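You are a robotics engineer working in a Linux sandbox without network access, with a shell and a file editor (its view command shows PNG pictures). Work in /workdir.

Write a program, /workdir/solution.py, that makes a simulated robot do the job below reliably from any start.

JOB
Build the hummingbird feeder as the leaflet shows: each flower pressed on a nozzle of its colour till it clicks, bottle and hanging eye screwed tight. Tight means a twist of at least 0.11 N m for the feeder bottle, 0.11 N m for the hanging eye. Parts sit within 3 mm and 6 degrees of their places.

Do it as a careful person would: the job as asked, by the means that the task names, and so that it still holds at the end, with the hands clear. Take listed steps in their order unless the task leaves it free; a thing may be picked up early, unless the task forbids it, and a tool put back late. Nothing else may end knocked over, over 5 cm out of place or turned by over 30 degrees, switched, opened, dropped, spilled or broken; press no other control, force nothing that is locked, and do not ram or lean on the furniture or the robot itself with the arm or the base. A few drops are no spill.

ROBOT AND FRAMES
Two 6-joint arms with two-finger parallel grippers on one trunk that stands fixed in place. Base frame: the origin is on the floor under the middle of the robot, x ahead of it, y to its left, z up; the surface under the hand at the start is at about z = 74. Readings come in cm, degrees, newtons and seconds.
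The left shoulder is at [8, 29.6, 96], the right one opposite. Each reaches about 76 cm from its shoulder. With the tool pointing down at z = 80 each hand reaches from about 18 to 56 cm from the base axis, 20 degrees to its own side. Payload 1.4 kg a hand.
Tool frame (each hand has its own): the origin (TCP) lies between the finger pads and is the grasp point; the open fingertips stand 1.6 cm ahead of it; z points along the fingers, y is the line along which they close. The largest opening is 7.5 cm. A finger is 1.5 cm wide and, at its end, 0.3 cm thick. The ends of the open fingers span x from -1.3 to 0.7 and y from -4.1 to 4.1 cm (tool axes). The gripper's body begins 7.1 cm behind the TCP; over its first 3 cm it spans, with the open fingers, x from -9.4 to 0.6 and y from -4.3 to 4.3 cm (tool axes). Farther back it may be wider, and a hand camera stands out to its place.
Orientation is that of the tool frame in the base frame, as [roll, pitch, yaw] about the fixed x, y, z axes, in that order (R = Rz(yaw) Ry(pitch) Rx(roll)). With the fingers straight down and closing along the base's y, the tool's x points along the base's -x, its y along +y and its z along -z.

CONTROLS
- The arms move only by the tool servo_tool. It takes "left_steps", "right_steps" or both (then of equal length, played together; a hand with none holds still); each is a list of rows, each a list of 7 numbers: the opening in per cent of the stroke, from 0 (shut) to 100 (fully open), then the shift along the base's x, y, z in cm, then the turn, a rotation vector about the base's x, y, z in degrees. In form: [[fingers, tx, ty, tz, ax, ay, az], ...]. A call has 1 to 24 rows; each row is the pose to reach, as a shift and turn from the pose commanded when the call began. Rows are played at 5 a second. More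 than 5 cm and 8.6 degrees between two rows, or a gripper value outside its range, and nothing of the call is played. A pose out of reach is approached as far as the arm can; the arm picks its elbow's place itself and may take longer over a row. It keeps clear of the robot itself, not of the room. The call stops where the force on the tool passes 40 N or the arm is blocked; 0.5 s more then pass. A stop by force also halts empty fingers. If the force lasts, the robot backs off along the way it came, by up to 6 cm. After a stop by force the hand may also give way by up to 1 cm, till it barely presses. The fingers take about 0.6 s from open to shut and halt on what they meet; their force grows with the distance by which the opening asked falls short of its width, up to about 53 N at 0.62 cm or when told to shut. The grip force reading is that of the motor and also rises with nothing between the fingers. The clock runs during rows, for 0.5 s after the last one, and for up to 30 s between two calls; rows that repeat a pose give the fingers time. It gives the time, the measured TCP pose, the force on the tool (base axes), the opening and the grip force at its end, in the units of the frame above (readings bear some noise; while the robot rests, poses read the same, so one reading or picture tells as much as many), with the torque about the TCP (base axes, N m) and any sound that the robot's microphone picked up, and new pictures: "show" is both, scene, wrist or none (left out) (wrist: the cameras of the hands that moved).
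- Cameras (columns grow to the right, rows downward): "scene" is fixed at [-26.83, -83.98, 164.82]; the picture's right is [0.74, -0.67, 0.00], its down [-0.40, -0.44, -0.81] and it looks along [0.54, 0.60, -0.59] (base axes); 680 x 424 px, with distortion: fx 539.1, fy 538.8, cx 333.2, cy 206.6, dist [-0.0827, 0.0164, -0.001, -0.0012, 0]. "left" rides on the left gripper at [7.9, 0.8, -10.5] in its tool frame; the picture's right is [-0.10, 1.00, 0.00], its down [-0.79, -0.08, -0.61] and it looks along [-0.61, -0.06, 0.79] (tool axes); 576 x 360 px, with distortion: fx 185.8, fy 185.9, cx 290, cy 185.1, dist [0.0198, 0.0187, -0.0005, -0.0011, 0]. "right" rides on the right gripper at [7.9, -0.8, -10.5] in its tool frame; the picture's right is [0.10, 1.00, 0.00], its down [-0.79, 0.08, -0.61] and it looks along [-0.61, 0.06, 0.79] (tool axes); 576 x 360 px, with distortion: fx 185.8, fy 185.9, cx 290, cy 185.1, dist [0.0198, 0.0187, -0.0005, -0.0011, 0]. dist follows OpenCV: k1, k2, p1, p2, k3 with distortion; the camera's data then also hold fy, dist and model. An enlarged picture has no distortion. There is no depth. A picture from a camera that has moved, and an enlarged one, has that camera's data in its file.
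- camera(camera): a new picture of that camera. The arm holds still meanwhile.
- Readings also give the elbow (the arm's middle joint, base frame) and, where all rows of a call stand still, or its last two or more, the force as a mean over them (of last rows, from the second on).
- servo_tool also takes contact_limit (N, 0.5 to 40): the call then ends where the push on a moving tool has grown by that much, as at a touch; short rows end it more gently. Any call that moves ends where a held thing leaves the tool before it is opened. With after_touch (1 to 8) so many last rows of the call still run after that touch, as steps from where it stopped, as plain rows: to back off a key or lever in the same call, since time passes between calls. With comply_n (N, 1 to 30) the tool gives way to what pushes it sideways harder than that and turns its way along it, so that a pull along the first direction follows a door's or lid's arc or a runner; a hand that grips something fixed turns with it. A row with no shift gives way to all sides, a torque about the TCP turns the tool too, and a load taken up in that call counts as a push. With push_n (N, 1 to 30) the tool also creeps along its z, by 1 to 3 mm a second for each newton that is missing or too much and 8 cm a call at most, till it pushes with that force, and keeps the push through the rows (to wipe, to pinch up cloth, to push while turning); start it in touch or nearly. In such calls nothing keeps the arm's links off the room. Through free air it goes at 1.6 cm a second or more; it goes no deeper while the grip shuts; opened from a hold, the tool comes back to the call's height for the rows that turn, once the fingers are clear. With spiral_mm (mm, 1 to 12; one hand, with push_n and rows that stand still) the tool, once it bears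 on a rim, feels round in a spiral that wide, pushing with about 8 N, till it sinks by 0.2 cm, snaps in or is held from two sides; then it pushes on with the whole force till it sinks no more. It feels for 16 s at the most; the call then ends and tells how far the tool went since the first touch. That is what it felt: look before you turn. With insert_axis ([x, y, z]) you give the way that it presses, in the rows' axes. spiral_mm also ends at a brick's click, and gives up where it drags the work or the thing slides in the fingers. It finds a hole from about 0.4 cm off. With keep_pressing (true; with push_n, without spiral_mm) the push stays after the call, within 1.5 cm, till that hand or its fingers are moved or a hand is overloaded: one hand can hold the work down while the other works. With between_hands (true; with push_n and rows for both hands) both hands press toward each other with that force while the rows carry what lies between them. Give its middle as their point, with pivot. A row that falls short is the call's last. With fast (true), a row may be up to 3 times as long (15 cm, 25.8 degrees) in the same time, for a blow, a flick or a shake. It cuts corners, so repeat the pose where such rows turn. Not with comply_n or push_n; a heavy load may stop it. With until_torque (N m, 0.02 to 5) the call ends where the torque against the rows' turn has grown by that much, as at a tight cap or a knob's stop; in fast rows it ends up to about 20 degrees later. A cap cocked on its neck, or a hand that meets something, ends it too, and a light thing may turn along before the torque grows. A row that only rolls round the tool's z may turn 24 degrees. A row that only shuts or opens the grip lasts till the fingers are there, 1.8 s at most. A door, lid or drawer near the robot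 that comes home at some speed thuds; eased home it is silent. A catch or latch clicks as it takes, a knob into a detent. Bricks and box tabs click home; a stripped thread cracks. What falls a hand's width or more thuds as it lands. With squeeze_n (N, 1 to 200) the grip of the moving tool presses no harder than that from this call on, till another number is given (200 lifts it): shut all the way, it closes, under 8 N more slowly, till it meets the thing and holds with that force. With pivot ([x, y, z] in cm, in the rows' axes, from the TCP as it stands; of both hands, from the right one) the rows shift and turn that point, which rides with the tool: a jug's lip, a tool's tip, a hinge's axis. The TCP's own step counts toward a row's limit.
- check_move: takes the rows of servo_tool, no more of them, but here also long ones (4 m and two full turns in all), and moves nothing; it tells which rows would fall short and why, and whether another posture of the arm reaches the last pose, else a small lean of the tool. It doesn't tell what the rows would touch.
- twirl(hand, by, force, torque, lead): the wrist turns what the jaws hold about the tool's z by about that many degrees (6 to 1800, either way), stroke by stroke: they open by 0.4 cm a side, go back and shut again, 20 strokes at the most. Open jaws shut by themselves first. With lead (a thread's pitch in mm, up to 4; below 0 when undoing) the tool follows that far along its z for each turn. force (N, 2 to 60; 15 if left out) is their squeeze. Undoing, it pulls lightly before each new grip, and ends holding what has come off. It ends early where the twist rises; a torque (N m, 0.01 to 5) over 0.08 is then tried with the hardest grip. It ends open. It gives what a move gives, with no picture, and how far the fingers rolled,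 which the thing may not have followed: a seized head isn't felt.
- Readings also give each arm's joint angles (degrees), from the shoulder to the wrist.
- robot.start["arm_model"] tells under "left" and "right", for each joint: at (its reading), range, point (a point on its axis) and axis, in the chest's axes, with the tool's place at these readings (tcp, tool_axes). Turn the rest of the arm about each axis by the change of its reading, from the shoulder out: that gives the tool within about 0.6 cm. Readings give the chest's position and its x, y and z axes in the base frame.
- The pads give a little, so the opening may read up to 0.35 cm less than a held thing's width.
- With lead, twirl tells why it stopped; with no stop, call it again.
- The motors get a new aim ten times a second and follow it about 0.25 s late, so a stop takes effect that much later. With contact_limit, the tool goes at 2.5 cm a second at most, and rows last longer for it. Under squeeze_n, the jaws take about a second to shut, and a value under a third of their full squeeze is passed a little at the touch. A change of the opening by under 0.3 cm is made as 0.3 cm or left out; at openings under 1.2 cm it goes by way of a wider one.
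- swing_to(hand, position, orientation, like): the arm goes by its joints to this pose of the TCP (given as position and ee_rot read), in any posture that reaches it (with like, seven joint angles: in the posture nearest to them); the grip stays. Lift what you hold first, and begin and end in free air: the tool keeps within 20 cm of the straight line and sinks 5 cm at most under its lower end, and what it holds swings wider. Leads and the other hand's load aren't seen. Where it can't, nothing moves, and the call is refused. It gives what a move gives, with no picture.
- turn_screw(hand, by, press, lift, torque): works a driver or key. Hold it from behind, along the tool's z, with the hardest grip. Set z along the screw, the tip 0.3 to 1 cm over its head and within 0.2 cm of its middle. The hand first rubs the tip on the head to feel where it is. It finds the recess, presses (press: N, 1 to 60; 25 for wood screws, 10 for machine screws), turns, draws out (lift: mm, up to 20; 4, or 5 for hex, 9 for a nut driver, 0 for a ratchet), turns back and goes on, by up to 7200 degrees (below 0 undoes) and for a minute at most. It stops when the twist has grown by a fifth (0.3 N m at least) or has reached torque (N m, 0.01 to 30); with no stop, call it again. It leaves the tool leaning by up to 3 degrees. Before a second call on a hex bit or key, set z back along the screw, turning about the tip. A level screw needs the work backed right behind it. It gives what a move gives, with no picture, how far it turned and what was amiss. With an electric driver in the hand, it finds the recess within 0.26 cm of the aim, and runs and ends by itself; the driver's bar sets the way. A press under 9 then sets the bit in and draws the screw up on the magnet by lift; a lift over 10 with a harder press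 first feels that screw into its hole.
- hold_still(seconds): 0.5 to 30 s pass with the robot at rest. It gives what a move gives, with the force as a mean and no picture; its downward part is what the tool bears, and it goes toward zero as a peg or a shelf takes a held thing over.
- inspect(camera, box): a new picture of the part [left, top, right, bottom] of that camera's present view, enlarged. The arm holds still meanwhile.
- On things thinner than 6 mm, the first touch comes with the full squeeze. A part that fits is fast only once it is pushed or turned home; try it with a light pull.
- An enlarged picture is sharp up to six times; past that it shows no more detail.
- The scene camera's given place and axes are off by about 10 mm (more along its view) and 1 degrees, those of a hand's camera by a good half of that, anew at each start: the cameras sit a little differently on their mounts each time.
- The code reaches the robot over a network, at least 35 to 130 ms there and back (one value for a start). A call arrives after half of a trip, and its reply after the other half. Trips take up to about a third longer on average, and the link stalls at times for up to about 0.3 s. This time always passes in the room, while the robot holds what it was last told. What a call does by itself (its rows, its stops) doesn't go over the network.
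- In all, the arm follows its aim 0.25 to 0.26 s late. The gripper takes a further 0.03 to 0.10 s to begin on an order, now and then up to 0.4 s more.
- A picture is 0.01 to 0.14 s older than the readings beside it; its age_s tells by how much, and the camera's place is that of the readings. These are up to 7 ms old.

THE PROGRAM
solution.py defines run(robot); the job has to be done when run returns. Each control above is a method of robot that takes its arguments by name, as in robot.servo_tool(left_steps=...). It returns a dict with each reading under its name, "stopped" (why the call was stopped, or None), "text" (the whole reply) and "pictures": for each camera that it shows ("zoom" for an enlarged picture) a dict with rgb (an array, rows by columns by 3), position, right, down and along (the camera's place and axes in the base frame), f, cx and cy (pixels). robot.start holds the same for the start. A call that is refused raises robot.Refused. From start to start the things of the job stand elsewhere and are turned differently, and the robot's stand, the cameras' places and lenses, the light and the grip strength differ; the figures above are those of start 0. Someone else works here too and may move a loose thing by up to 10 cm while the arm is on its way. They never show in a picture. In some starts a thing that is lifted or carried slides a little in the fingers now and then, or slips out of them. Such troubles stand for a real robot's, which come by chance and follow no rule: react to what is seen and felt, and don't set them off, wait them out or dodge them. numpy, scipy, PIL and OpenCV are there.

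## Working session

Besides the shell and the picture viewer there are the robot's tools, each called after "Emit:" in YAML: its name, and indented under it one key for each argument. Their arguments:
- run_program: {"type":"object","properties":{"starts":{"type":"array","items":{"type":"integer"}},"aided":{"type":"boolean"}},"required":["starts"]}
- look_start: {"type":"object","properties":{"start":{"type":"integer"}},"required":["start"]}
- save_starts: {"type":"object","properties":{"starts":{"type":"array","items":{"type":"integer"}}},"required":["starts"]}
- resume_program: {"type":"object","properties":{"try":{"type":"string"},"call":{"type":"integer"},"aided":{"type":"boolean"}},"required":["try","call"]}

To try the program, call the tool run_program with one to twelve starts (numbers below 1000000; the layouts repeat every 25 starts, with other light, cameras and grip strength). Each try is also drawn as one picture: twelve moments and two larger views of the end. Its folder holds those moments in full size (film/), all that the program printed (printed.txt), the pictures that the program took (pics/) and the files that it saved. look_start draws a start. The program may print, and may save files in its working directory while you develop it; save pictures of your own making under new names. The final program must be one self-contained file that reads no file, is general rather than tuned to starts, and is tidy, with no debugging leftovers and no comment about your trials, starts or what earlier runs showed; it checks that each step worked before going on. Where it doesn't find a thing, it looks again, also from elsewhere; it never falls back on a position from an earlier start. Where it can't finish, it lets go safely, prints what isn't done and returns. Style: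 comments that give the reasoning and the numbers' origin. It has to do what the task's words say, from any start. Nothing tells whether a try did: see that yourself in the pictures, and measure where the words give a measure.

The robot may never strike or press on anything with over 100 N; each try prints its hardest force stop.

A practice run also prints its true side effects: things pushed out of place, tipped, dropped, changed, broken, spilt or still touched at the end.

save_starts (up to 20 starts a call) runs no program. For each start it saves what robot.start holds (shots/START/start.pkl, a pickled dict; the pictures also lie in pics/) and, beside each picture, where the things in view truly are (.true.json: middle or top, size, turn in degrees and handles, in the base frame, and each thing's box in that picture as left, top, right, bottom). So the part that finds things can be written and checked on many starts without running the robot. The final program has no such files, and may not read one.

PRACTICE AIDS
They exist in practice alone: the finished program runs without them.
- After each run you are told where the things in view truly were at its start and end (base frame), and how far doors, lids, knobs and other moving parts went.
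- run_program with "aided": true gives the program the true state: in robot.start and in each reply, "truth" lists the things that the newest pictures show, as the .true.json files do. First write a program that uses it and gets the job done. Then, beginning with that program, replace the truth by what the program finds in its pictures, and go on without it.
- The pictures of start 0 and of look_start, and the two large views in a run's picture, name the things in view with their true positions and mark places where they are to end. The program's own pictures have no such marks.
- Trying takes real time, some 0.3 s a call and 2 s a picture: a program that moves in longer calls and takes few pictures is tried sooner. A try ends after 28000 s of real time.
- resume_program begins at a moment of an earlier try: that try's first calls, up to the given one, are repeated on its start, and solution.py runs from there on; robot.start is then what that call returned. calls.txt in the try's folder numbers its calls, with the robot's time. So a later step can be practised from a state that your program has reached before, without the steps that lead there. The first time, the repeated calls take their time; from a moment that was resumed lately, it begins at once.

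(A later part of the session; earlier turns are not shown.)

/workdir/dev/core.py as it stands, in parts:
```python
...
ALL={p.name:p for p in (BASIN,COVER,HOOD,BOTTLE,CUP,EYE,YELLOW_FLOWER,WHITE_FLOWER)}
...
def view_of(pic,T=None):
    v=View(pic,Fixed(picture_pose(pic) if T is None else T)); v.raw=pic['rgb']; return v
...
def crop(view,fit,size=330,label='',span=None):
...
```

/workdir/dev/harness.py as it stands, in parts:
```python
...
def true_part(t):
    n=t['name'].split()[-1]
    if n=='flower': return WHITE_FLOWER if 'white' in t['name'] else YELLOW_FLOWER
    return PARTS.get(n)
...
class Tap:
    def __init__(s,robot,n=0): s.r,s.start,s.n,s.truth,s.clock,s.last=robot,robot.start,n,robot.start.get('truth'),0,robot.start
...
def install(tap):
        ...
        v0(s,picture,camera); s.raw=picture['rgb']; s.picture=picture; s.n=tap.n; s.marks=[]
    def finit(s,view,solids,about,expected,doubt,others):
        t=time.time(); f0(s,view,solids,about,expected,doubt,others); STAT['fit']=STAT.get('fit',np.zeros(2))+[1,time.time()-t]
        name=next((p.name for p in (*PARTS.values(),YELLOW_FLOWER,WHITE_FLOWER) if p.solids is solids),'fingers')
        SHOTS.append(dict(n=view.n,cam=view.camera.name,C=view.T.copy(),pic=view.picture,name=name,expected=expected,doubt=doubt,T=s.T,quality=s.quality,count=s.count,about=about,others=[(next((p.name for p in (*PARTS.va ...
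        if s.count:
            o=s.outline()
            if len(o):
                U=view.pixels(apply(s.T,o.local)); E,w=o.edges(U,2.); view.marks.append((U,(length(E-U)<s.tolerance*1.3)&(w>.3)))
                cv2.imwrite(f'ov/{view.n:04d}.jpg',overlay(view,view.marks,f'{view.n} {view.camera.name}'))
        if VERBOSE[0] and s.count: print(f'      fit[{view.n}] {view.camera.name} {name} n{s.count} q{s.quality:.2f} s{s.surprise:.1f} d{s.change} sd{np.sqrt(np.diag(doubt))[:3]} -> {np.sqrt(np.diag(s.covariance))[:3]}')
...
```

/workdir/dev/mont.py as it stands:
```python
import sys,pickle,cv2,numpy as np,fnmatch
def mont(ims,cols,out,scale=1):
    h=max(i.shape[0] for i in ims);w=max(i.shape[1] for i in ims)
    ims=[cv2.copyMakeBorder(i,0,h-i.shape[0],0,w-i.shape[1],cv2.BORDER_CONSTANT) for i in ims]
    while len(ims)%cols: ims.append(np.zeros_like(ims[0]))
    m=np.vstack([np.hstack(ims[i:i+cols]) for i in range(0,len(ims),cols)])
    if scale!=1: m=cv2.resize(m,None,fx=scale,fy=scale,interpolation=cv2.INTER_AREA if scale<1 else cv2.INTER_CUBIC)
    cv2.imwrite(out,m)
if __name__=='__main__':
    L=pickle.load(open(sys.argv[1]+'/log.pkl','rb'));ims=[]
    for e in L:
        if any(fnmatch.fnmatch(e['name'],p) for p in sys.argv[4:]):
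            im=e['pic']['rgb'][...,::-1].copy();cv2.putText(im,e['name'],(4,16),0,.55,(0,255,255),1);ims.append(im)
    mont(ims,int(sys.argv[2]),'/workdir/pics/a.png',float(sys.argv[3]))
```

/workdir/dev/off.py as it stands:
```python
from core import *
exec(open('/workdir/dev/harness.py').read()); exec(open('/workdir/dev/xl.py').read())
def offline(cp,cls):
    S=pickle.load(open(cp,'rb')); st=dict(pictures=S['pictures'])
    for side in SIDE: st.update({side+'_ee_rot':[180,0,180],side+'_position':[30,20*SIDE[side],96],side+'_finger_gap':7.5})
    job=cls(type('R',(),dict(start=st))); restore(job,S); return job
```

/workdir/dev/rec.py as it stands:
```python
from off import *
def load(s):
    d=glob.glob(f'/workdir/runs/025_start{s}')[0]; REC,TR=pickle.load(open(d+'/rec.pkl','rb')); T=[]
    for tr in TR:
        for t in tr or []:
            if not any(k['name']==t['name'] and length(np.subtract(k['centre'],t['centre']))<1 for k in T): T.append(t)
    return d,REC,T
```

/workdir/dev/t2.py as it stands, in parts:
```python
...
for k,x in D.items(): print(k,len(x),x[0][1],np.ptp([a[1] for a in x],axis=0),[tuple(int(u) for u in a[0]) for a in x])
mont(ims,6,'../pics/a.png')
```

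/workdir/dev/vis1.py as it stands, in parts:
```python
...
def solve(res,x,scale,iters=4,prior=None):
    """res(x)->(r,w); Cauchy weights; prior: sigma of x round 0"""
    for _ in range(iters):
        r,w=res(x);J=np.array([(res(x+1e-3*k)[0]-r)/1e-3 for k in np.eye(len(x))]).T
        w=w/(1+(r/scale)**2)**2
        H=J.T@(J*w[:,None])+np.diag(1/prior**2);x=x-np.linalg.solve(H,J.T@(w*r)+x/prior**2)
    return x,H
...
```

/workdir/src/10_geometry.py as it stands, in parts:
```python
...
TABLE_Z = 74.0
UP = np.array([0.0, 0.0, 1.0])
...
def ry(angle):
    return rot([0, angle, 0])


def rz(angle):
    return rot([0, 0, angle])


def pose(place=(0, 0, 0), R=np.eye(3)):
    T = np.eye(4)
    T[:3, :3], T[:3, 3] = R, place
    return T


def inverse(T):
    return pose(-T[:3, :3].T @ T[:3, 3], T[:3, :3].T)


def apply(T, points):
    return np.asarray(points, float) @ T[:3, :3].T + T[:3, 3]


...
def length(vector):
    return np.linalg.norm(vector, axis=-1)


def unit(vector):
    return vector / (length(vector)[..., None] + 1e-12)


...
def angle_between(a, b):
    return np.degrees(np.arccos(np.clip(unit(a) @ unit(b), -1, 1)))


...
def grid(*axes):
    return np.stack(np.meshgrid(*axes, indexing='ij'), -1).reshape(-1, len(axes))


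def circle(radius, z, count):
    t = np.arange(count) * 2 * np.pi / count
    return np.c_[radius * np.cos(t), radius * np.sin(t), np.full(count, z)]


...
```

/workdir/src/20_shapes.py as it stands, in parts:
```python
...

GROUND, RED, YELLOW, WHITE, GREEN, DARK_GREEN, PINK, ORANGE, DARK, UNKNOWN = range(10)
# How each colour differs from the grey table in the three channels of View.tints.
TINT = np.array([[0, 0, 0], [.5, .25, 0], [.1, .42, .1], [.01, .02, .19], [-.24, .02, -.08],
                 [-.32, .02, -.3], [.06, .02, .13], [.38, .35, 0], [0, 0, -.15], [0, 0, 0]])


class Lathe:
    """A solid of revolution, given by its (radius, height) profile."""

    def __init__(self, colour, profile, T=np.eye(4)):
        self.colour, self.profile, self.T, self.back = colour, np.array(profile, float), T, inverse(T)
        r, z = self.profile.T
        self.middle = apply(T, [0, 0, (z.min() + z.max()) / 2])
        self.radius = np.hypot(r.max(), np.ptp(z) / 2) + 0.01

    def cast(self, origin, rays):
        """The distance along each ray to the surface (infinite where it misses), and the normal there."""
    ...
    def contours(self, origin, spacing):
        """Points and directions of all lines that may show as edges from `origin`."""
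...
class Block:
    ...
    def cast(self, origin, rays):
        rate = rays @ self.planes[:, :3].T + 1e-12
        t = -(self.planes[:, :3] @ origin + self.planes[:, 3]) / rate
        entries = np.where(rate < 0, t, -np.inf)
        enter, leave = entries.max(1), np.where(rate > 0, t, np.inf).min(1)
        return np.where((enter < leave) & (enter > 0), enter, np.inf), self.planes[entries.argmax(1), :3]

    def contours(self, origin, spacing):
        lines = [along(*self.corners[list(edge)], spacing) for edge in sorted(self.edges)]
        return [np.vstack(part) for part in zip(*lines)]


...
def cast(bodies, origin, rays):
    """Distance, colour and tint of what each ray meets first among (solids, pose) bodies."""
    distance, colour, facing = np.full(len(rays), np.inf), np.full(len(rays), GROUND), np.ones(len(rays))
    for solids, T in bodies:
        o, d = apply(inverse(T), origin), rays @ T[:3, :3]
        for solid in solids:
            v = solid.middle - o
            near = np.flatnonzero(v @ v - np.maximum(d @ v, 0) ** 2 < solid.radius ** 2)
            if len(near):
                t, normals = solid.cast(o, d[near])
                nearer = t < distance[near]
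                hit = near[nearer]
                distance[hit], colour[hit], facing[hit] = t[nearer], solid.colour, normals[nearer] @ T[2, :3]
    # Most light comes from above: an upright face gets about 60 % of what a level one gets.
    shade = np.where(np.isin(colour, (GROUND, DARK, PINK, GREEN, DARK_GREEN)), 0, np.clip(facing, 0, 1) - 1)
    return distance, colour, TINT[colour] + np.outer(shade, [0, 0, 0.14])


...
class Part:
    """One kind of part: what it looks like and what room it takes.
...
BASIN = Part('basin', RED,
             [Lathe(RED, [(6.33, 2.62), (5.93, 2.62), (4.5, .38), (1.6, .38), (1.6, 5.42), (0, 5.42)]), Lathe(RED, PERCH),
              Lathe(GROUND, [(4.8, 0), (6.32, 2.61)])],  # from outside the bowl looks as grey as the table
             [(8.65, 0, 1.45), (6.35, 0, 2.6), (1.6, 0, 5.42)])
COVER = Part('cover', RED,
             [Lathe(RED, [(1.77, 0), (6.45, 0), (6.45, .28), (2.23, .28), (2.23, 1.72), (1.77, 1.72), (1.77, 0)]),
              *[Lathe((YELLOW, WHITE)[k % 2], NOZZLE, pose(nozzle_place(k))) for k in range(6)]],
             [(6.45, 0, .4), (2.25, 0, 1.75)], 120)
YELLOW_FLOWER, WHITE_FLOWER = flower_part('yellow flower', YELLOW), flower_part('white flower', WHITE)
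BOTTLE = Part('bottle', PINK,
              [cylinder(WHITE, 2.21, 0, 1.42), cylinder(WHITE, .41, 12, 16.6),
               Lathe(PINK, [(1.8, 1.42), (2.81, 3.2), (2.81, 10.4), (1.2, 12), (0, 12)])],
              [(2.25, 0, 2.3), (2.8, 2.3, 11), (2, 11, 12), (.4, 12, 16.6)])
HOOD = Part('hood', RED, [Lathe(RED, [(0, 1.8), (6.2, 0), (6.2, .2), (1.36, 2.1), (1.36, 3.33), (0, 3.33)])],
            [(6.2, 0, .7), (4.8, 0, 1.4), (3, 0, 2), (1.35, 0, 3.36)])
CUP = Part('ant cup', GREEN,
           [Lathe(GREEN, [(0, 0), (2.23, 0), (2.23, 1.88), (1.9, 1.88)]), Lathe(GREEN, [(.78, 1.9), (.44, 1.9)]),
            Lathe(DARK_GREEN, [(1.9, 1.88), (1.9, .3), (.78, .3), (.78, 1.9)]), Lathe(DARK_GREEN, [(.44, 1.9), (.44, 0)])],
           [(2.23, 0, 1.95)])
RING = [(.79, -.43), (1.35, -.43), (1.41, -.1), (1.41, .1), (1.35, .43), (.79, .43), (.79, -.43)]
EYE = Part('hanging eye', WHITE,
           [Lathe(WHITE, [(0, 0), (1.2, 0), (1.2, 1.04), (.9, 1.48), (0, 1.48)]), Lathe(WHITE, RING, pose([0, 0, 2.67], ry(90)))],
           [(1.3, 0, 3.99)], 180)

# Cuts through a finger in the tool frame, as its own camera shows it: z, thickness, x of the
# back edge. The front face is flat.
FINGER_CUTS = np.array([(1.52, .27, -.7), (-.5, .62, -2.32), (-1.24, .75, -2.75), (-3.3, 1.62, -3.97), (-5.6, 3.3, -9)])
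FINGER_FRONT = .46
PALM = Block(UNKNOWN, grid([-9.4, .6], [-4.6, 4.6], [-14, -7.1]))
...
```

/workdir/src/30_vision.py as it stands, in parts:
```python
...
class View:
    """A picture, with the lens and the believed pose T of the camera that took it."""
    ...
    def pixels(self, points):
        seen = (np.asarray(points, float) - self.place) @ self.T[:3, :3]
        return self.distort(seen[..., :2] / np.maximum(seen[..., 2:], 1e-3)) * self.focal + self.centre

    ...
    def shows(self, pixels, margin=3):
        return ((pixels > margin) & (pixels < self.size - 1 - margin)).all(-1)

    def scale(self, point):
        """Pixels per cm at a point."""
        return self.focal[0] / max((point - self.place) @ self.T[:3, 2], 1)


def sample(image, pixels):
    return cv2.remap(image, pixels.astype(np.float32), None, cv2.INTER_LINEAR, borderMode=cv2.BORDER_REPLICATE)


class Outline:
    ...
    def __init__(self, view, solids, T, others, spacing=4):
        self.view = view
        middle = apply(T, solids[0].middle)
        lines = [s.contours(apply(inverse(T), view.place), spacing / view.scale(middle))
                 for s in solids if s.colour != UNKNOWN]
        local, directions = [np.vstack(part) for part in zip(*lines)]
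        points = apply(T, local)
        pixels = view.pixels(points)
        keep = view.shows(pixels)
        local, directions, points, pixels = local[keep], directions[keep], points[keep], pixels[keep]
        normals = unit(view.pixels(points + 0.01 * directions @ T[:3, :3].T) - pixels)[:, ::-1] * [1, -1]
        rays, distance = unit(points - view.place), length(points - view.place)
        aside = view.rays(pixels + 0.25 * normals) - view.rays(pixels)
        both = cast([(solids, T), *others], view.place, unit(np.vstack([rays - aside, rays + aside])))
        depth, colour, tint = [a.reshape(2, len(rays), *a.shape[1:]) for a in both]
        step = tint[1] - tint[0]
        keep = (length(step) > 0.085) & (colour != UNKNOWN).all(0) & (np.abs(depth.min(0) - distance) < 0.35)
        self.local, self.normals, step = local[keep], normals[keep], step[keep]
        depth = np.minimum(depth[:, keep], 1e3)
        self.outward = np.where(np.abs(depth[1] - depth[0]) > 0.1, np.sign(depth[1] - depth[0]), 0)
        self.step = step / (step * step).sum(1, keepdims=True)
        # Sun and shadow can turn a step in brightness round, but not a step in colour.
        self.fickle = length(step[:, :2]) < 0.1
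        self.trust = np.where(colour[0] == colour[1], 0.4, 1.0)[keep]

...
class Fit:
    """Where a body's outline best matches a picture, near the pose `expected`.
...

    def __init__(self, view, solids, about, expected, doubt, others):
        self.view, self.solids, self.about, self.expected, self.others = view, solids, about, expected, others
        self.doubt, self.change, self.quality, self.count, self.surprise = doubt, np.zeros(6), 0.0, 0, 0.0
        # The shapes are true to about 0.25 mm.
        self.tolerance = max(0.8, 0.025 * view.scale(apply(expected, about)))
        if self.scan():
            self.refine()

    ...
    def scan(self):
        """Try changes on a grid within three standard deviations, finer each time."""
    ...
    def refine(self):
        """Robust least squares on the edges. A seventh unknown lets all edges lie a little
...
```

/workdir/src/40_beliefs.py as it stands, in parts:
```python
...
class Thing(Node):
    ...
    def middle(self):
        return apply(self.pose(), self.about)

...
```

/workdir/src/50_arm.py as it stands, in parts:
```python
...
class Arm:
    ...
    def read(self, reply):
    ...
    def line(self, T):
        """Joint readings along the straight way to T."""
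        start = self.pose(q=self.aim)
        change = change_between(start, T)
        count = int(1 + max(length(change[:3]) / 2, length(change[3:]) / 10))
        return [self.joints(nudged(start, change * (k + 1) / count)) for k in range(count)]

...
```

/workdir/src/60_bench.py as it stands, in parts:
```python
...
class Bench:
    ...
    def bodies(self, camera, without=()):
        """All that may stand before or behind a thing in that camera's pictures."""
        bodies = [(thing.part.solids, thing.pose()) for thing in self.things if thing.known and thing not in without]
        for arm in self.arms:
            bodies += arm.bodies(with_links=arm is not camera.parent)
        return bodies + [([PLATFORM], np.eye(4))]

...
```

View /workdir/pics/a.png

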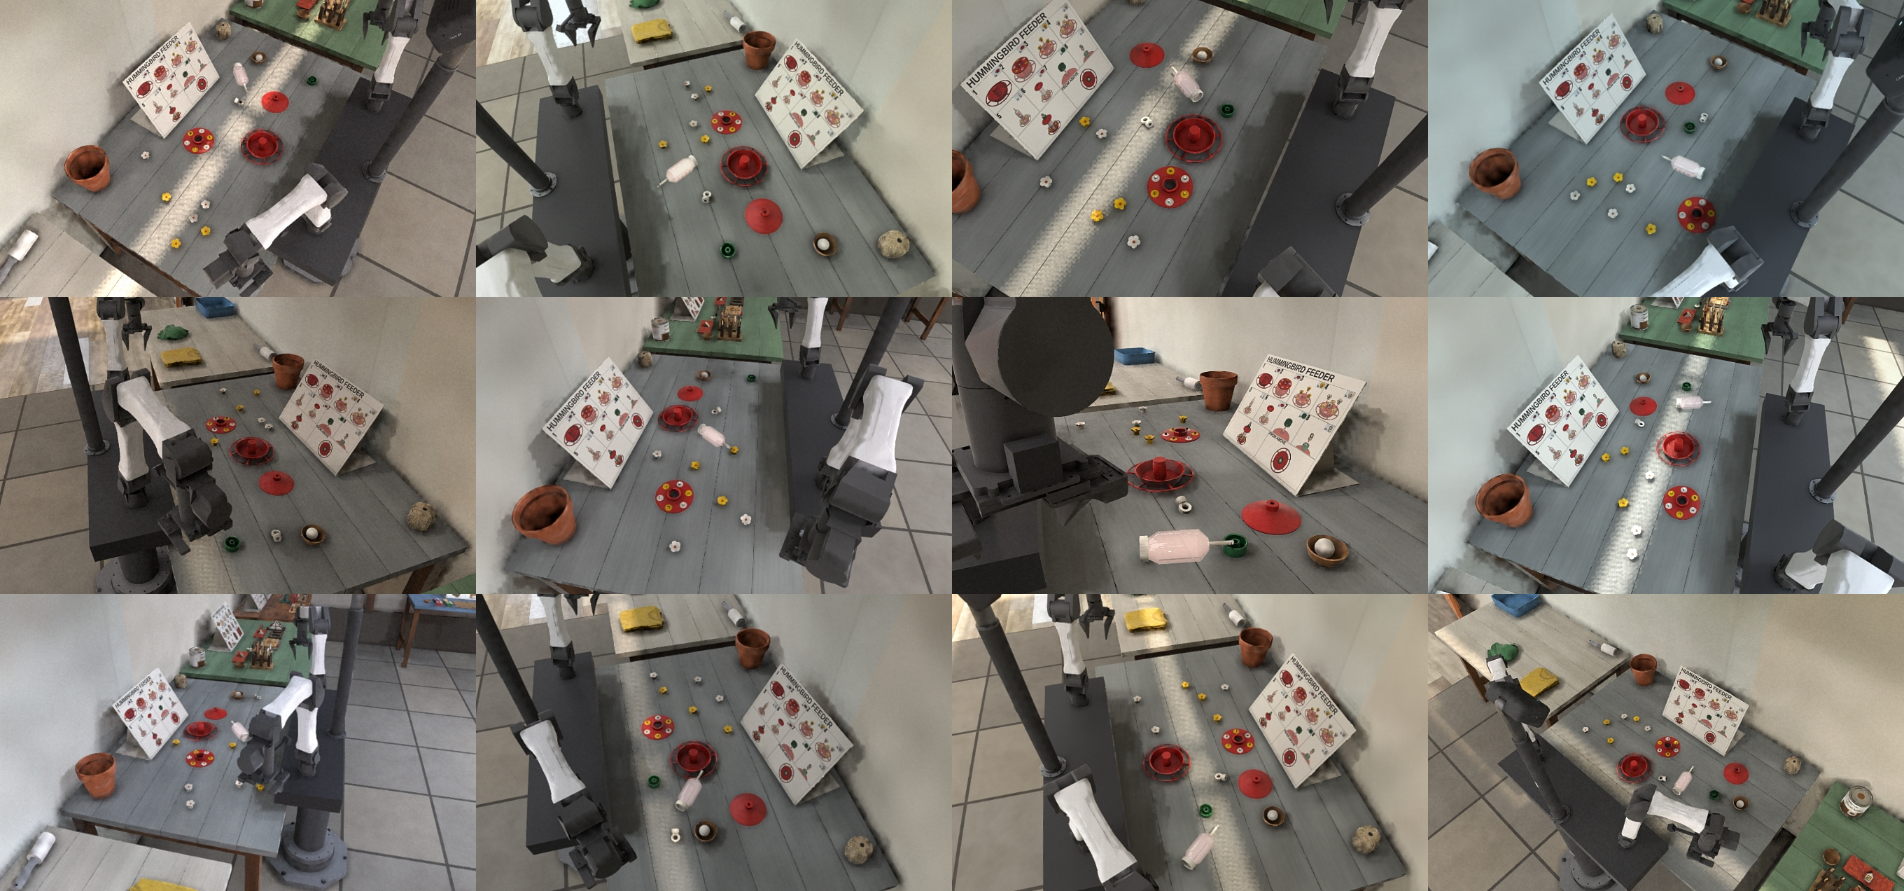

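```bash
cd /workdir; python3 - <<'E'
import re
p='src/20_shapes.py'; s=open(p).read()
s=s.replace("GROUND, RED, YELLOW, WHITE, GREEN, DARK_GREEN, PINK, ORANGE, DARK, UNKNOWN = range(10)","GROUND, RED, YELLOW, WHITE, GREEN, DARK_GREEN, PINK, ORANGE, BROWN, DARK, UNKNOWN = range(11)")
s=s.replace("[.38, .35, 0], [0, 0, -.15]","[.38, .35, 0], [.15, .17, -.04], [0, 0, -.15]")
s=s.replace("""           [(1.3, 0, 3.99)], 180)
""","""           [(1.3, 0, 3.99)], 180)
# Not part of the kit: a dish with a white ball in it, to be left alone and not taken for a white part.
BALL = [(1.67 * np.sin(t), 2.3 - 1.67 * np.cos(t)) for t in np.linspace(0, np.pi, 9)]
DISH = Part('dish', BROWN, [Lathe(BROWN, [(1.8, 0), (3, 1.2), (3.55, 2.8), (3.3, 2.8), (2.7, 1.3), (0, .5)]), Lathe(WHITE, BALL)],
            [(3.7, 0, 4)])
""")
open(p,'w').write(s)
E
cat > dev/s1.py <<'E'
from rec import *
SEARCH_AREA = grid(np.arange(18, 82, 0.4), np.arange(-62, 62, 0.4), [0]).reshape(160, -1, 3)
def resting(part,tilt):
    R=ry(tilt); low={BOTTLE:2.81,EYE:.9}[part] if tilt else part.middle[2]
    return pose(low*UP-R@part.middle,R)
def blobs(view,part,z,size):
    points=SEARCH_AREA+(TABLE_Z+z)*UP; pixels=view.pixels(points)
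    tint=sample(view.tints,pixels)@TINT[part.colour]/(TINT[part.colour]**2).sum()
    merit=cv2.GaussianBlur(tint,(0,0),size/.4*.45)-cv2.GaussianBlur(tint,(0,0),size/.4*1.3)
    peak=(merit==cv2.dilate(merit,np.ones((7,7))))&view.shows(pixels)&(merit>.08)
    o=np.argsort(-merit[peak]); return points[peak][o],merit[peak][o]
def likeness(view,part,T,others):
    U=view.pixels(apply(T,part.skin)); lo,hi=U.min(0),U.max(0); m=.8*view.scale(T[:3,3])+2
    px=grid(*np.linspace(lo-m,hi+m,44).T); px=px[view.shows(px,0)]
    if len(px)<50: return 0,0,0,0
    rays=view.rays(px); d,c,t=cast([(part.solids,T)],view.place,rays); d2,c2,_=cast(others,view.place,rays)
    keep=(d2>d)|(c2==GROUND); seen=sample(view.tints,px[None])[0][keep]; t=t[keep]; c=c[keep]
    if (c==GROUND).sum()<10 or (c!=GROUND).sum()<10: return 0,0,0,0
    seen=seen-np.median(seen[c==GROUND],0); w=np.array([1,1,.7]); seen=seen*w; t=t*w
    cos=(seen*t).sum()/np.sqrt((seen**2).sum()*(t**2).sum()); gain=(seen*t).sum()/(t**2).sum()
    i=c!=GROUND; cin=(seen[i]*t[i]).sum()/np.sqrt((seen[i]**2).sum()*(t**2).sum())
    return cos,cin,gain,i.sum()/max(1,(np.isfinite(d)).sum())*len(px)/44**2
SIZE={BASIN:(1.5,6),COVER:(.4,6),HOOD:(1,6),BOTTLE:(2.8,3.5),CUP:(1.3,2.2),EYE:(1,1.5),YELLOW_FLOWER:(1.6,1.5),WHITE_FLOWER:(1.6,1.5),DISH:(2,3.5)}
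out=[]
if __name__=='__main__':
  for s in map(int,sys.argv[2:]):
    d,REC,TR=load(s); job=offline(d+'/cp_cal.pkl',Bench); t0=time.time()
    for ri,r in enumerate(REC):
        for a,q,g in zip(job.arms,r['q'],r['gap']): a.q,a.gap=q,g
        cam={'scene':job.scene,'left':job.left.camera,'right':job.right.camera}[r['cam']]
        if r['label']=='scene2': continue
        v=View(r['pic'],cam); others=job.bodies(cam)
        for part,(z,size) in SIZE.items():
            P,M=blobs(v,part,z,size)
            if not len(P): continue
            free=cast(others,v.place,unit(P-v.place))[1]==GROUND; P,M=P[free][:10],M[free][:10]
            rest=resting(part,{BOTTLE:90,EYE:106}.get(part,0)); period=360 if part in(BOTTLE,EYE) else part.period
            for p,m in zip(P,M):
                if m<.3*M[0]: break
                n=max(1,int(np.ceil(period/40))); sd=.25+.2*size
                fits=[]
                for k in range(n):
                    T=pose([*p[:2],TABLE_Z],rz(period*k/n))@rest
                    fits.append(Fit(v,part.solids,part.middle,T,np.diag([sd,sd,.03*length(p-v.place)*.7,1,1,period/n/4+.1])**2,others))
                f=max(fits,key=lambda f:f.quality)
                if f.quality>.3: out.append(dict(s=s,ri=ri,label=r['label'],name=part.name,m=m,q=f.quality,n=f.count,T=f.T,scale=v.scale(p),like=likeness(v,part,f.T,others),C=v.T))
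    print(s,len(out),time.time()-t0,flush=True)
  pickle.dump(out,open(f'/workdir/dev/cand{sys.argv[1]}.pkl','wb'))
E
cd dev; export OMP_NUM_THREADS=1; (python3 s1.py a 25 26 27 28 29 30 &  python3 s1.py b 31 32 33 34 35 36; wait)
```

```text
25 637 125.2829601764679
31 685 141.02237939834595
26 1261 119.28124260902405
32 1325 127.41159534454346
27 1875 123.13133120536804
33 1904 118.75930738449097
28 2468 111.23153114318848
34 2516 125.21233177185059
Still running in the background as job /tmp/bash_jobs.1000/b8b92e61d9dd (pid 3948).<string>:215: RuntimeWarning: invalid value encountered in divide
<string>:215: RuntimeWarning: invalid value encountered in divide
```

```bash
sleep 200; cd /workdir/dev; cat > s2.py <<'E'
from s1 import *
ALL['dish']=DISH
C=pickle.load(open('canda.pkl','rb'))+pickle.load(open('candb.pkl','rb'))
TRU={s:load(s)[2] for s in range(25,37)}
def tname(t): return 'dish' if 'dish' in t['name'] else getattr(true_part(t),'name',None)
from collections import defaultdict
G=defaultdict(list)
for c in C:
    P=ALL[c['name']]; m=apply(c['T'],P.middle); z={'bottle':76.8,'hanging eye':74.9}.get(c['name'],74+P.middle[2]); o=c['C'][:3,3]
    c['p']=(o+(m-o)*(z-o[2])/(m[2]-o[2]))[:2]; G[c['s'],c['ri']].append(c)
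for (s,ri),cs in G.items():
    tr=[(tname(t),np.array(t['centre'][:2])) for t in TRU[s] if tname(t)]
    good=[c for c in cs if c['q']>.6 and c['like'][0]>.55]
    pairs=[(c['p'],p) for c in good for n,p in tr if n==c['name'] and length(p-c['p'])<9]
    if not pairs:
        for c in cs: c['ok']=False; c['on']=None
        continue
    A=np.array([a for a,b in pairs]); D=np.array([b-a for a,b in pairs]); dm=length(D[:,None]-D); k=((dm<2).sum(1)-.03*length(D)).argmax(); I=dm[k]<2.5
    mid=A[I].mean(0); X=np.c_[np.ones(len(A)),(A-mid)/20]
    for _ in range(3):
        W=np.linalg.solve(X[I].T@X[I]+np.diag([1e-6,.3,.3]),X[I].T@D[I]); I2=length(X@W-D)<1.8
        if I2.any(): I=I2
    for c in cs:
        p=c['p']+np.r_[1,(c['p']-mid)/20]@W; n,q=min(tr,key=lambda t:length(t[1]-p)-ALL[t[0]].radius-5*(t[0]=='bottle'))
        c['ok']=any(n2==c['name'] and length(q2-p)<2 for n2,q2 in tr); c['on']=n if length(q-p)<ALL[n].radius+1+5*(n=='bottle') else None
pickle.dump(C,open('cand.pkl','wb'))
ims=[]
for name in ALL:
    im=np.full((330,330,3),255,np.uint8)
    for v in np.arange(0,1.01,.1): cv2.line(im,(int(v*320),0),(int(v*320),330),(225,)*3); cv2.line(im,(0,int(325-v*320)),(330,int(325-v*320)),(225,)*3)
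    for c in C:
        if c['name']==name and np.isfinite(c['like'][0]) and c['scale']>5 and c['like'][3]>.7:
            cv2.circle(im,(int(c['q']*320),int(325-c['like'][0]*320)),2,(0,160,0) if c['ok'] else (255,0,0) if c['on'] else (0,0,255),-1)
    cv2.putText(im,name,(4,16),0,.5,(0,0,0),1); ims.append(im)
mont(ims,5,'../pics/a.png')
E
ls -la cand*; python3 s2.py
```

```text
-rw-r--r-- 1 agent agent 1278348 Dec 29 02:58 canda.pkl
-rw-r--r-- 1 agent agent 1317785 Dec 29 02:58 candb.pkl
```

View /workdir/pics/a.png

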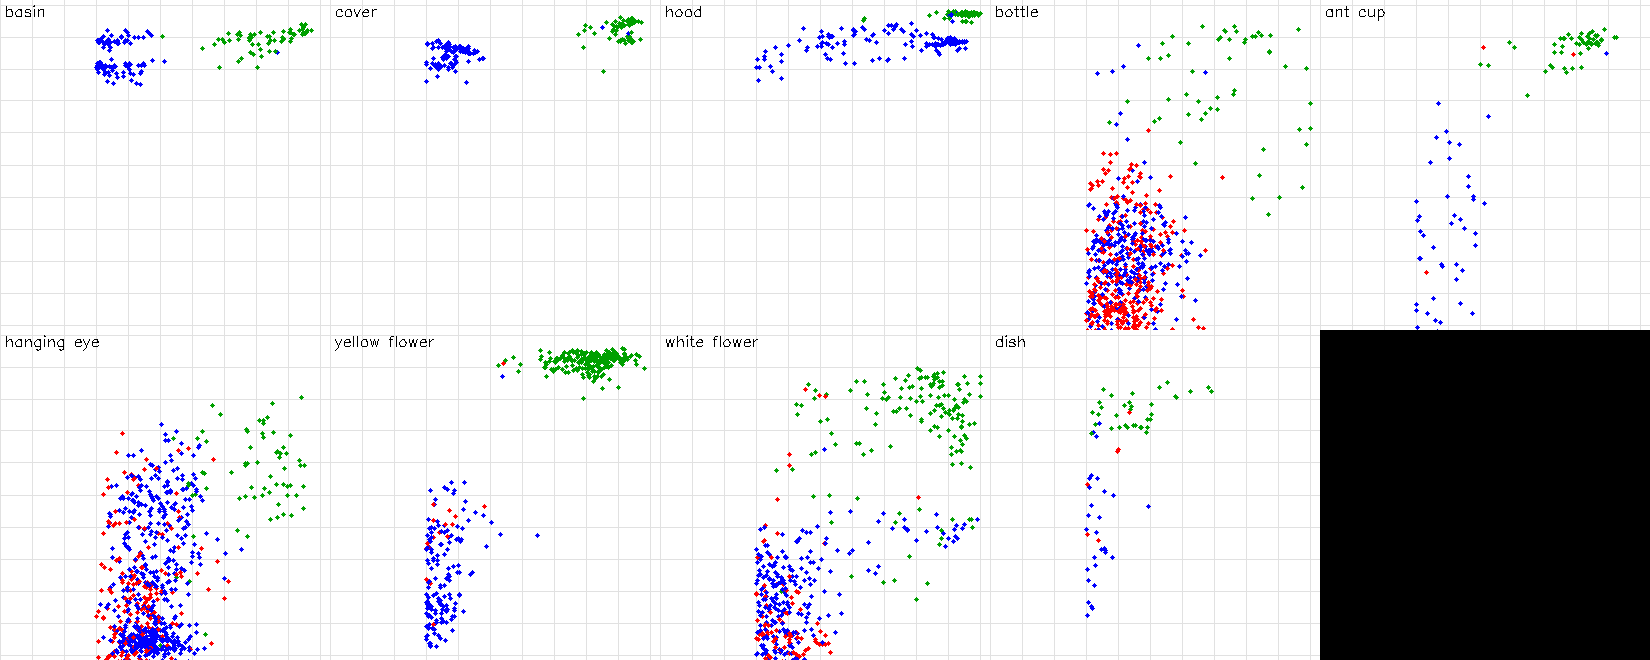

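```bash
cd /workdir/dev; cat > s3.py <<'E'
from s1 import *
ALL['dish']=DISH
C=pickle.load(open('cand.pkl','rb')); R={}
def show(c,size=160):
    if c['s'] not in R: R[c['s']]=load(c['s'])[1]
    v=view_of(R[c['s']][c['ri']]['pic'],c['C']); P=ALL[c['name']]
    f=Fit.__new__(Fit); f.view,f.solids,f.about,f.expected,f.others,f.change,f.tolerance=v,P.solids,P.middle,c['T'],[],np.zeros(6),max(.8,.025*c['scale'])
    return crop(v,f,size,f"{c['s']}/{c['ri']} q{c['q']:.2f} l{c['like'][0]:.2f}",span=c['scale']*max(P.height,2*P.radius)*1.5)
if __name__=='__main__':
    ok=[c for c in C if c['scale']>5 and c['like'][3]>.7]
    best=lambda cs: list({(c['s'],c['ri'],tuple((c['p']//8).tolist())):c for c in sorted(cs,key=lambda c:c['q'])}.values())
    ims=[]
    for name,n,key in (('bottle',20,lambda c:c['q']),('white flower',10,lambda c:c['like'][0]),('white flower',10,lambda c:c['q']),('hanging eye',10,lambda c:c['q']),('dish',10,lambda c:-c['scale'])):
        ims+=[show(c,180) for c in sorted(best([c for c in ok if c['name']==name and c['ok']]),key=key)[:n]]
    mont(ims,10,'../pics/a.png')
E
python3 s3.py
```

```text
<string>:215: RuntimeWarning: invalid value encountered in divide
```

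View /workdir/pics/a.png

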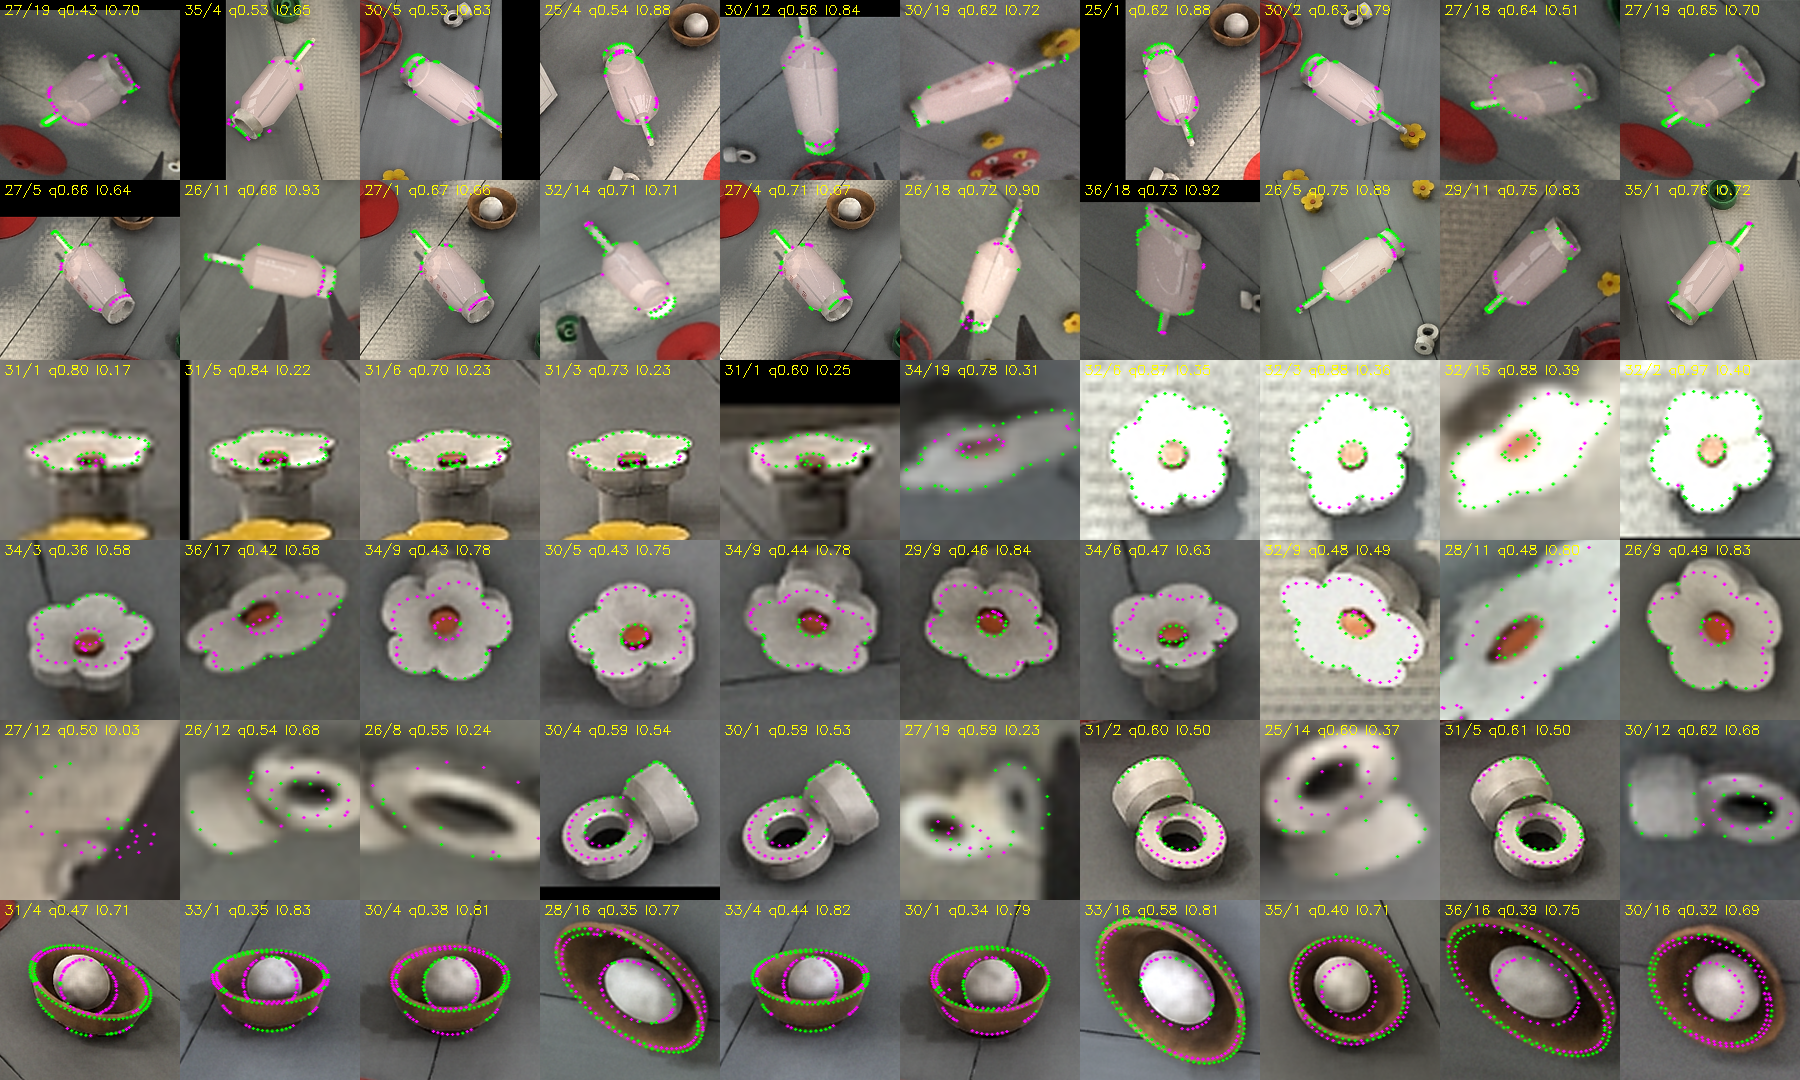

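```bash
cd /workdir; python3 - <<'E'
p='src/30_vision.py'; s=open(p).read()
s=s.replace("""        middle = apply(T, solids[0].middle)
        lines = [s.contours(apply(inverse(T), view.place), spacing / view.scale(middle))
                 for s in solids if s.colour != UNKNOWN]
""","""        scale = view.scale(apply(T, solids[0].middle))
        lines = [s.contours(apply(inverse(T), view.place), spacing / scale) for s in solids if s.colour != UNKNOWN]
""")
s=s.replace("""        keep = (length(step) > 0.085) & (colour != UNKNOWN).all(0) & (np.abs(depth.min(0) - distance) < 0.35)
""","""        # A ray a quarter of a pixel inside a round outline meets the surface a little before it.
        in_sight = np.abs(depth.min(0) - distance) < max(0.35, 1.5 / np.sqrt(scale))
        keep = (length(step) > 0.085) & (colour != UNKNOWN).all(0) & in_sight
""")
s=s.replace("""    def __init__(self, view, solids, about, expected, doubt, others):""","""    def __init__(self, view, solids, about, expected, doubt, others, scan=True):""")
s=s.replace("""        if self.scan():
            self.refine()""","""        if not scan or self.scan():
            self.refine()""")
open(p,'w').write(s)
p='src/20_shapes.py'; s=open(p).read()
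s=s.replace("np.outer(shade, [0, 0, 0.14])","np.outer(shade, [0, 0, SHADE])").replace("class Lathe:","SHADE = 0.14\n\n\nclass Lathe:",1)
open(p,'w').write(s)
p='dev/harness.py'; s=open(p).read()
s=s.replace("def finit(s,view,solids,about,expected,doubt,others):","def finit(s,view,solids,about,expected,doubt,others,**kw):").replace("f0(s,view,solids,about,expected,doubt,others);","f0(s,view,solids,about,expected,doubt,others,**kw);")
open(p,'w').write(s)
E
cd dev; cat > s4.py <<'E'
from s3 import *
import core
ok=[c for c in C if c['scale']>4 and c['like'][3]>.7 and c['ok'] and c['like'][0]>.3]
best=list({(c['s'],c['ri'],c['name'],tuple((c['p']//8).tolist())):c for c in sorted(ok,key=lambda c:c['q'])}.values())
res={}
for s in range(25,37):
    REC=load(s)[1]; V={}
    for c in best:
        if c['s']==s and c['name'] in('bottle','white flower','hanging eye','yellow flower','ant cup','basin'):
            v=V.get(c['ri']) or V.setdefault(c['ri'],view_of(REC[c['ri']]['pic'],c['C'])); P=ALL[c['name']]; r=[]
            for sh in(.14,.095):
                core.SHADE=sh; f=Fit(v,P.solids,P.middle,c['T'],np.diag([.25,.25,.25,1,1,4])**2,[]); r.append(f.quality)
            res.setdefault(c['name'],[]).append([c['q']]+r)
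for k,r in res.items(): print(k,len(r),np.percentile(r,[2,10,30,60],axis=0).T.round(2).tolist())
E
python3 s4.py 2>&1 | grep -v Warn
```

```text
bottle 50 [[0.53, 0.57, 0.68, 0.82], [0.45, 0.56, 0.7, 0.87], [0.48, 0.61, 0.73, 0.88]]
hanging eye 71 [[0.56, 0.62, 0.77, 0.85], [0.54, 0.6, 0.77, 0.86], [0.5, 0.63, 0.75, 0.84]]
yellow flower 266 [[0.59, 0.71, 0.78, 0.84], [0.58, 0.7, 0.77, 0.83], [0.59, 0.7, 0.78, 0.84]]
white flower 180 [[0.44, 0.56, 0.75, 0.87], [0.43, 0.61, 0.76, 0.88], [0.43, 0.6, 0.75, 0.83]]
basin 79 [[0.57, 0.69, 0.75, 0.84], [0.56, 0.63, 0.73, 0.84], [0.56, 0.64, 0.74, 0.84]]
ant cup 60 [[0.6, 0.7, 0.76, 0.83], [0.59, 0.68, 0.76, 0.83], [0.59, 0.68, 0.76, 0.83]]
```

```bash
cd /workdir/dev; cat > s5.py <<'E'
from s3 import *
import core
ims=[]
for s,ri,name in ((34,3,'white flower'),(34,9,'white flower'),(30,5,'white flower'),(26,9,'white flower'),(29,9,'white flower'),(30,5,'bottle'),(25,4,'bottle'),(35,4,'bottle'),(27,5,'bottle'),(30,12,'bottle')):
    cs=[c for c in C if (c['s'],c['ri'],c['name'])==(s,ri,name) and c['ok']]; c=(min if 'fl' in name else max)(cs,key=lambda c:c['q'])
    v=view_of(load(s)[1][ri]['pic'],c['C']); P=ALL[name]; core.SHADE=.095
    f=Fit(v,P.solids,P.middle,c['T'],np.diag([.25,.25,.25,1,1,4])**2,[]); ims.append(crop(v,f,340,f'{s}/{ri} q{f.quality:.2f} sc{c["scale"]:.0f} z{f.T[2,3]:.1f} t{angle_between(f.T[:3,2],UP):.0f}'))
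mont(ims,5,'../pics/a.png')
E
python3 s5.py 2>&1 | grep -v Warn
```

```text
(no output)
```

View /workdir/pics/a.png

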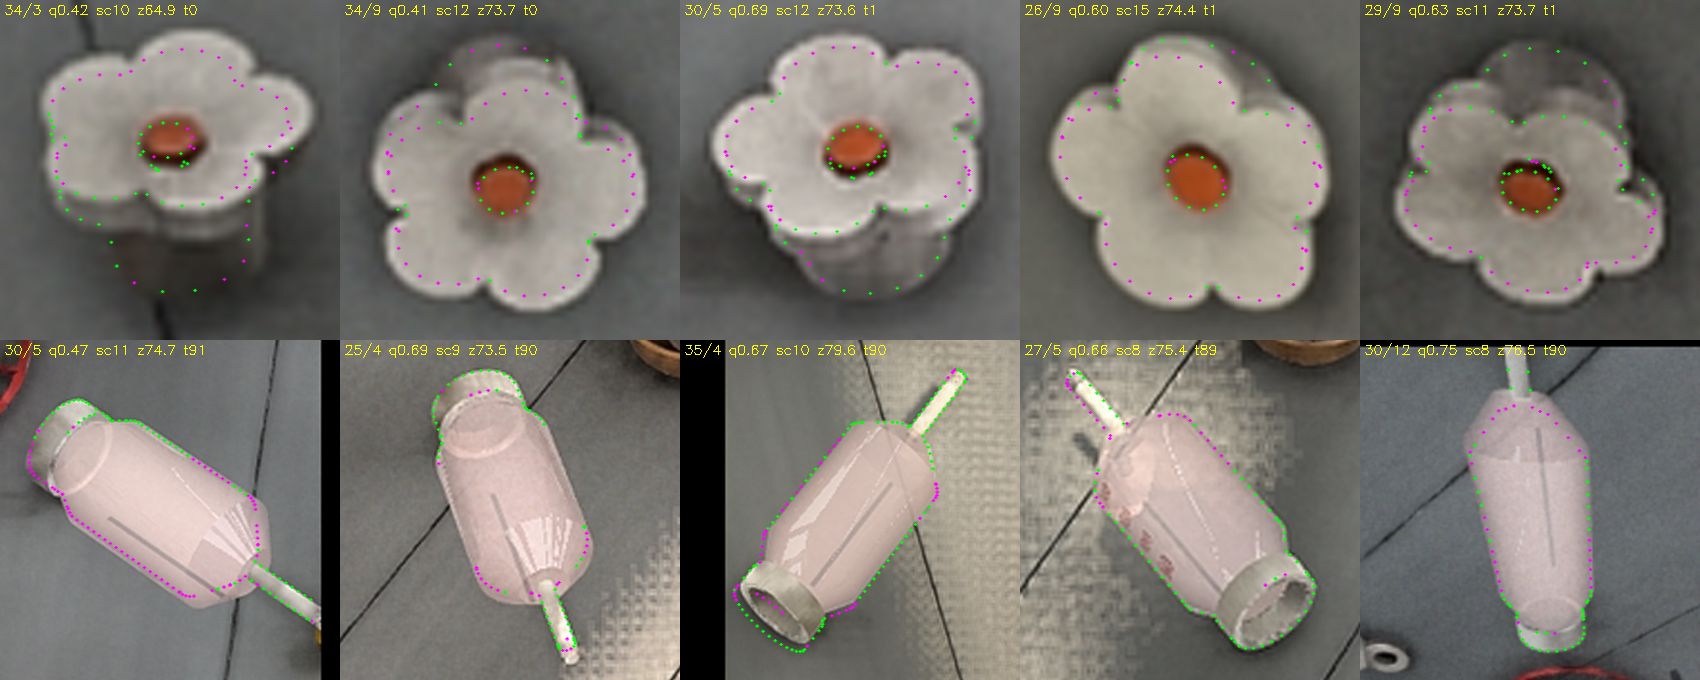

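```bash
cd /workdir/dev; python3 - <<'E' 2>&1 | grep -v Warn
from s3 import *
for s in range(25,37):
    T=load(s)[2]; print(s,sorted({(t['name'].split()[-1],*t['size']) for t in T if true_part(t)}))
for s,ri,name in ((34,3,'white flower'),(34,9,'white flower'),(30,5,'bottle'),(35,4,'bottle')):
    for c in C:
        if (c['s'],c['ri'],c['name'])==(s,ri,name) and c['ok']: print(s,ri,name,c['T'][:3,3],round(c['q'],2),c['C'][:3,3])
E
```

```text
25 [('basin', 17.3, 17.3, 5.4), ('bottle', 5.6, 5.6, 16.6), ('cover', 12.9, 12.9, 1.8), ('cup', 4.4, 4.4, 2.0), ('eye', 2.6, 2.4, 4.0), ('flower', 3.2, 3.0, 2.1), ('hood', 12.4, 12.4, 3.4)]
26 [('basin', 17.3, 17.3, 5.4), ('bottle', 5.6, 5.6, 16.6), ('cover', 12.9, 12.9, 1.8), ('cup', 4.4, 4.4, 2.0), ('eye', 2.6, 2.4, 4.0), ('flower', 3.2, 3.0, 2.1), ('hood', 12.4, 12.4, 3.4)]
27 [('basin', 17.3, 17.3, 5.4), ('bottle', 5.6, 5.6, 16.6), ('cover', 12.9, 12.9, 1.8), ('cup', 4.4, 4.4, 2.0), ('eye', 2.6, 2.4, 4.0), ('flower', 3.2, 3.0, 2.1), ('hood', 12.4, 12.4, 3.4)]
28 [('basin', 17.3, 17.3, 5.4), ('bottle', 5.6, 5.6, 16.6), ('cover', 12.9, 12.9, 1.8), ('cup', 4.4, 4.4, 2.0), ('eye', 2.6, 2.4, 4.0), ('flower', 3.2, 3.0, 2.1), ('hood', 12.4, 12.4, 3.4)]
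29 [('basin', 17.3, 17.3, 5.4), ('bottle', 5.6, 5.6, 16.6), ('cover', 12.9, 12.9, 1.8), ('cup', 4.4, 4.4, 2.0), ('eye', 2.6, 2.4, 4.0), ('flower', 3.2, 3.0, 2.1), ('hood', 12.4, 12.4, 3.4)]
30 [('basin', 17.3, 17.3, 5.4), ('bottle', 5.6, 5.6, 16.6), ('cover', 12.9, 12.9, 1.8), ('cup', 4.4, 4.4, 2.0), ('eye', 2.6, 2.4, 4.0), ('flower', 3.2, 3.0, 2.1), ('hood', 12.4, 12.4, 3.4)]
31 [('basin', 17.3, 17.3, 5.4), ('bottle', 5.6, 5.6, 16.6), ('cover', 12.9, 12.9, 1.8), ('cup', 4.4, 4.4, 2.0), ('eye', 2.6, 2.4, 4.0), ('flower', 3.2, 3.0, 2.1), ('hood', 12.4, 12.4, 3.4)]
32 [('basin', 17.3, 17.3, 5.4), ('bottle', 5.6, 5.6, 16.6), ('cover', 12.9, 12.9, 1.8), ('cup', 4.4, 4.4, 2.0), ('eye', 2.6, 2.4, 4.0), ('flower', 3.2, 3.0, 2.1), ('hood', 12.4, 12.4, 3.4)]
33 [('basin', 17.3, 17.3, 5.4), ('bottle', 5.6, 5.6, 16.6), ('cover', 12.9, 12.9, 1.8), ('cup', 4.4, 4.4, 2.0), ('eye', 2.6, 2.4, 4.0), ('flower', 3.2, 3.0, 2.1), ('hood', 12.4, 12.4, 3.4)]
34 [('basin', 17.3, 17.3, 5.4), ('bottle', 5.6, 5.6, 16.6), ('cover', 12.9, 12.9, 1.8), ('cup', 4.4, 4.4, 2.0), ('eye', 2.6, 2.4, 4.0), ('flower', 3.2, 3.0, 2.1), ('hood', 12.4, 12.4, 3.4)]
35 [('basin', 17.3, 17.3, 5.4), ('bottle', 5.6, 5.6, 16.6), ('cover', 12.9, 12.9, 1.8), ('cup', 4.4, 4.4, 2.0), ('eye', 2.6, 2.4, 4.0), ('flower', 3.2, 3.0, 2.1), ('hood', 12.4, 12.4, 3.4)]
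36 [('basin', 17.3, 17.3, 5.4), ('bottle', 5.6, 5.6, 16.6), ('cover', 12.9, 12.9, 1.8), ('cup', 4.4, 4.4, 2.0), ('eye', 2.6, 2.4, 4.0), ('flower', 3.2, 3.0, 2.1), ('hood', 12.4, 12.4, 3.4)]
34 3 white flower [41.12 47.84 65.08] 0.36 [ 31.21 -96.93 185.66]
34 3 white flower [59.11 29.85 73.15] 0.9 [ 31.21 -96.93 185.66]
34 9 white flower [68.39 10.13 73.42] 0.44 [ 37.64  27.29 107.25]
34 9 white flower [61.86 25.02 73.67] 0.43 [ 37.64  27.29 107.25]
30 5 bottle [49.66 -3.22 74.54] 0.53 [ 35.08  83.3  155.5 ]
35 4 bottle [ 31.89 -43.56  79.38] 0.53 [ 22.72 -81.65 185.38]
```

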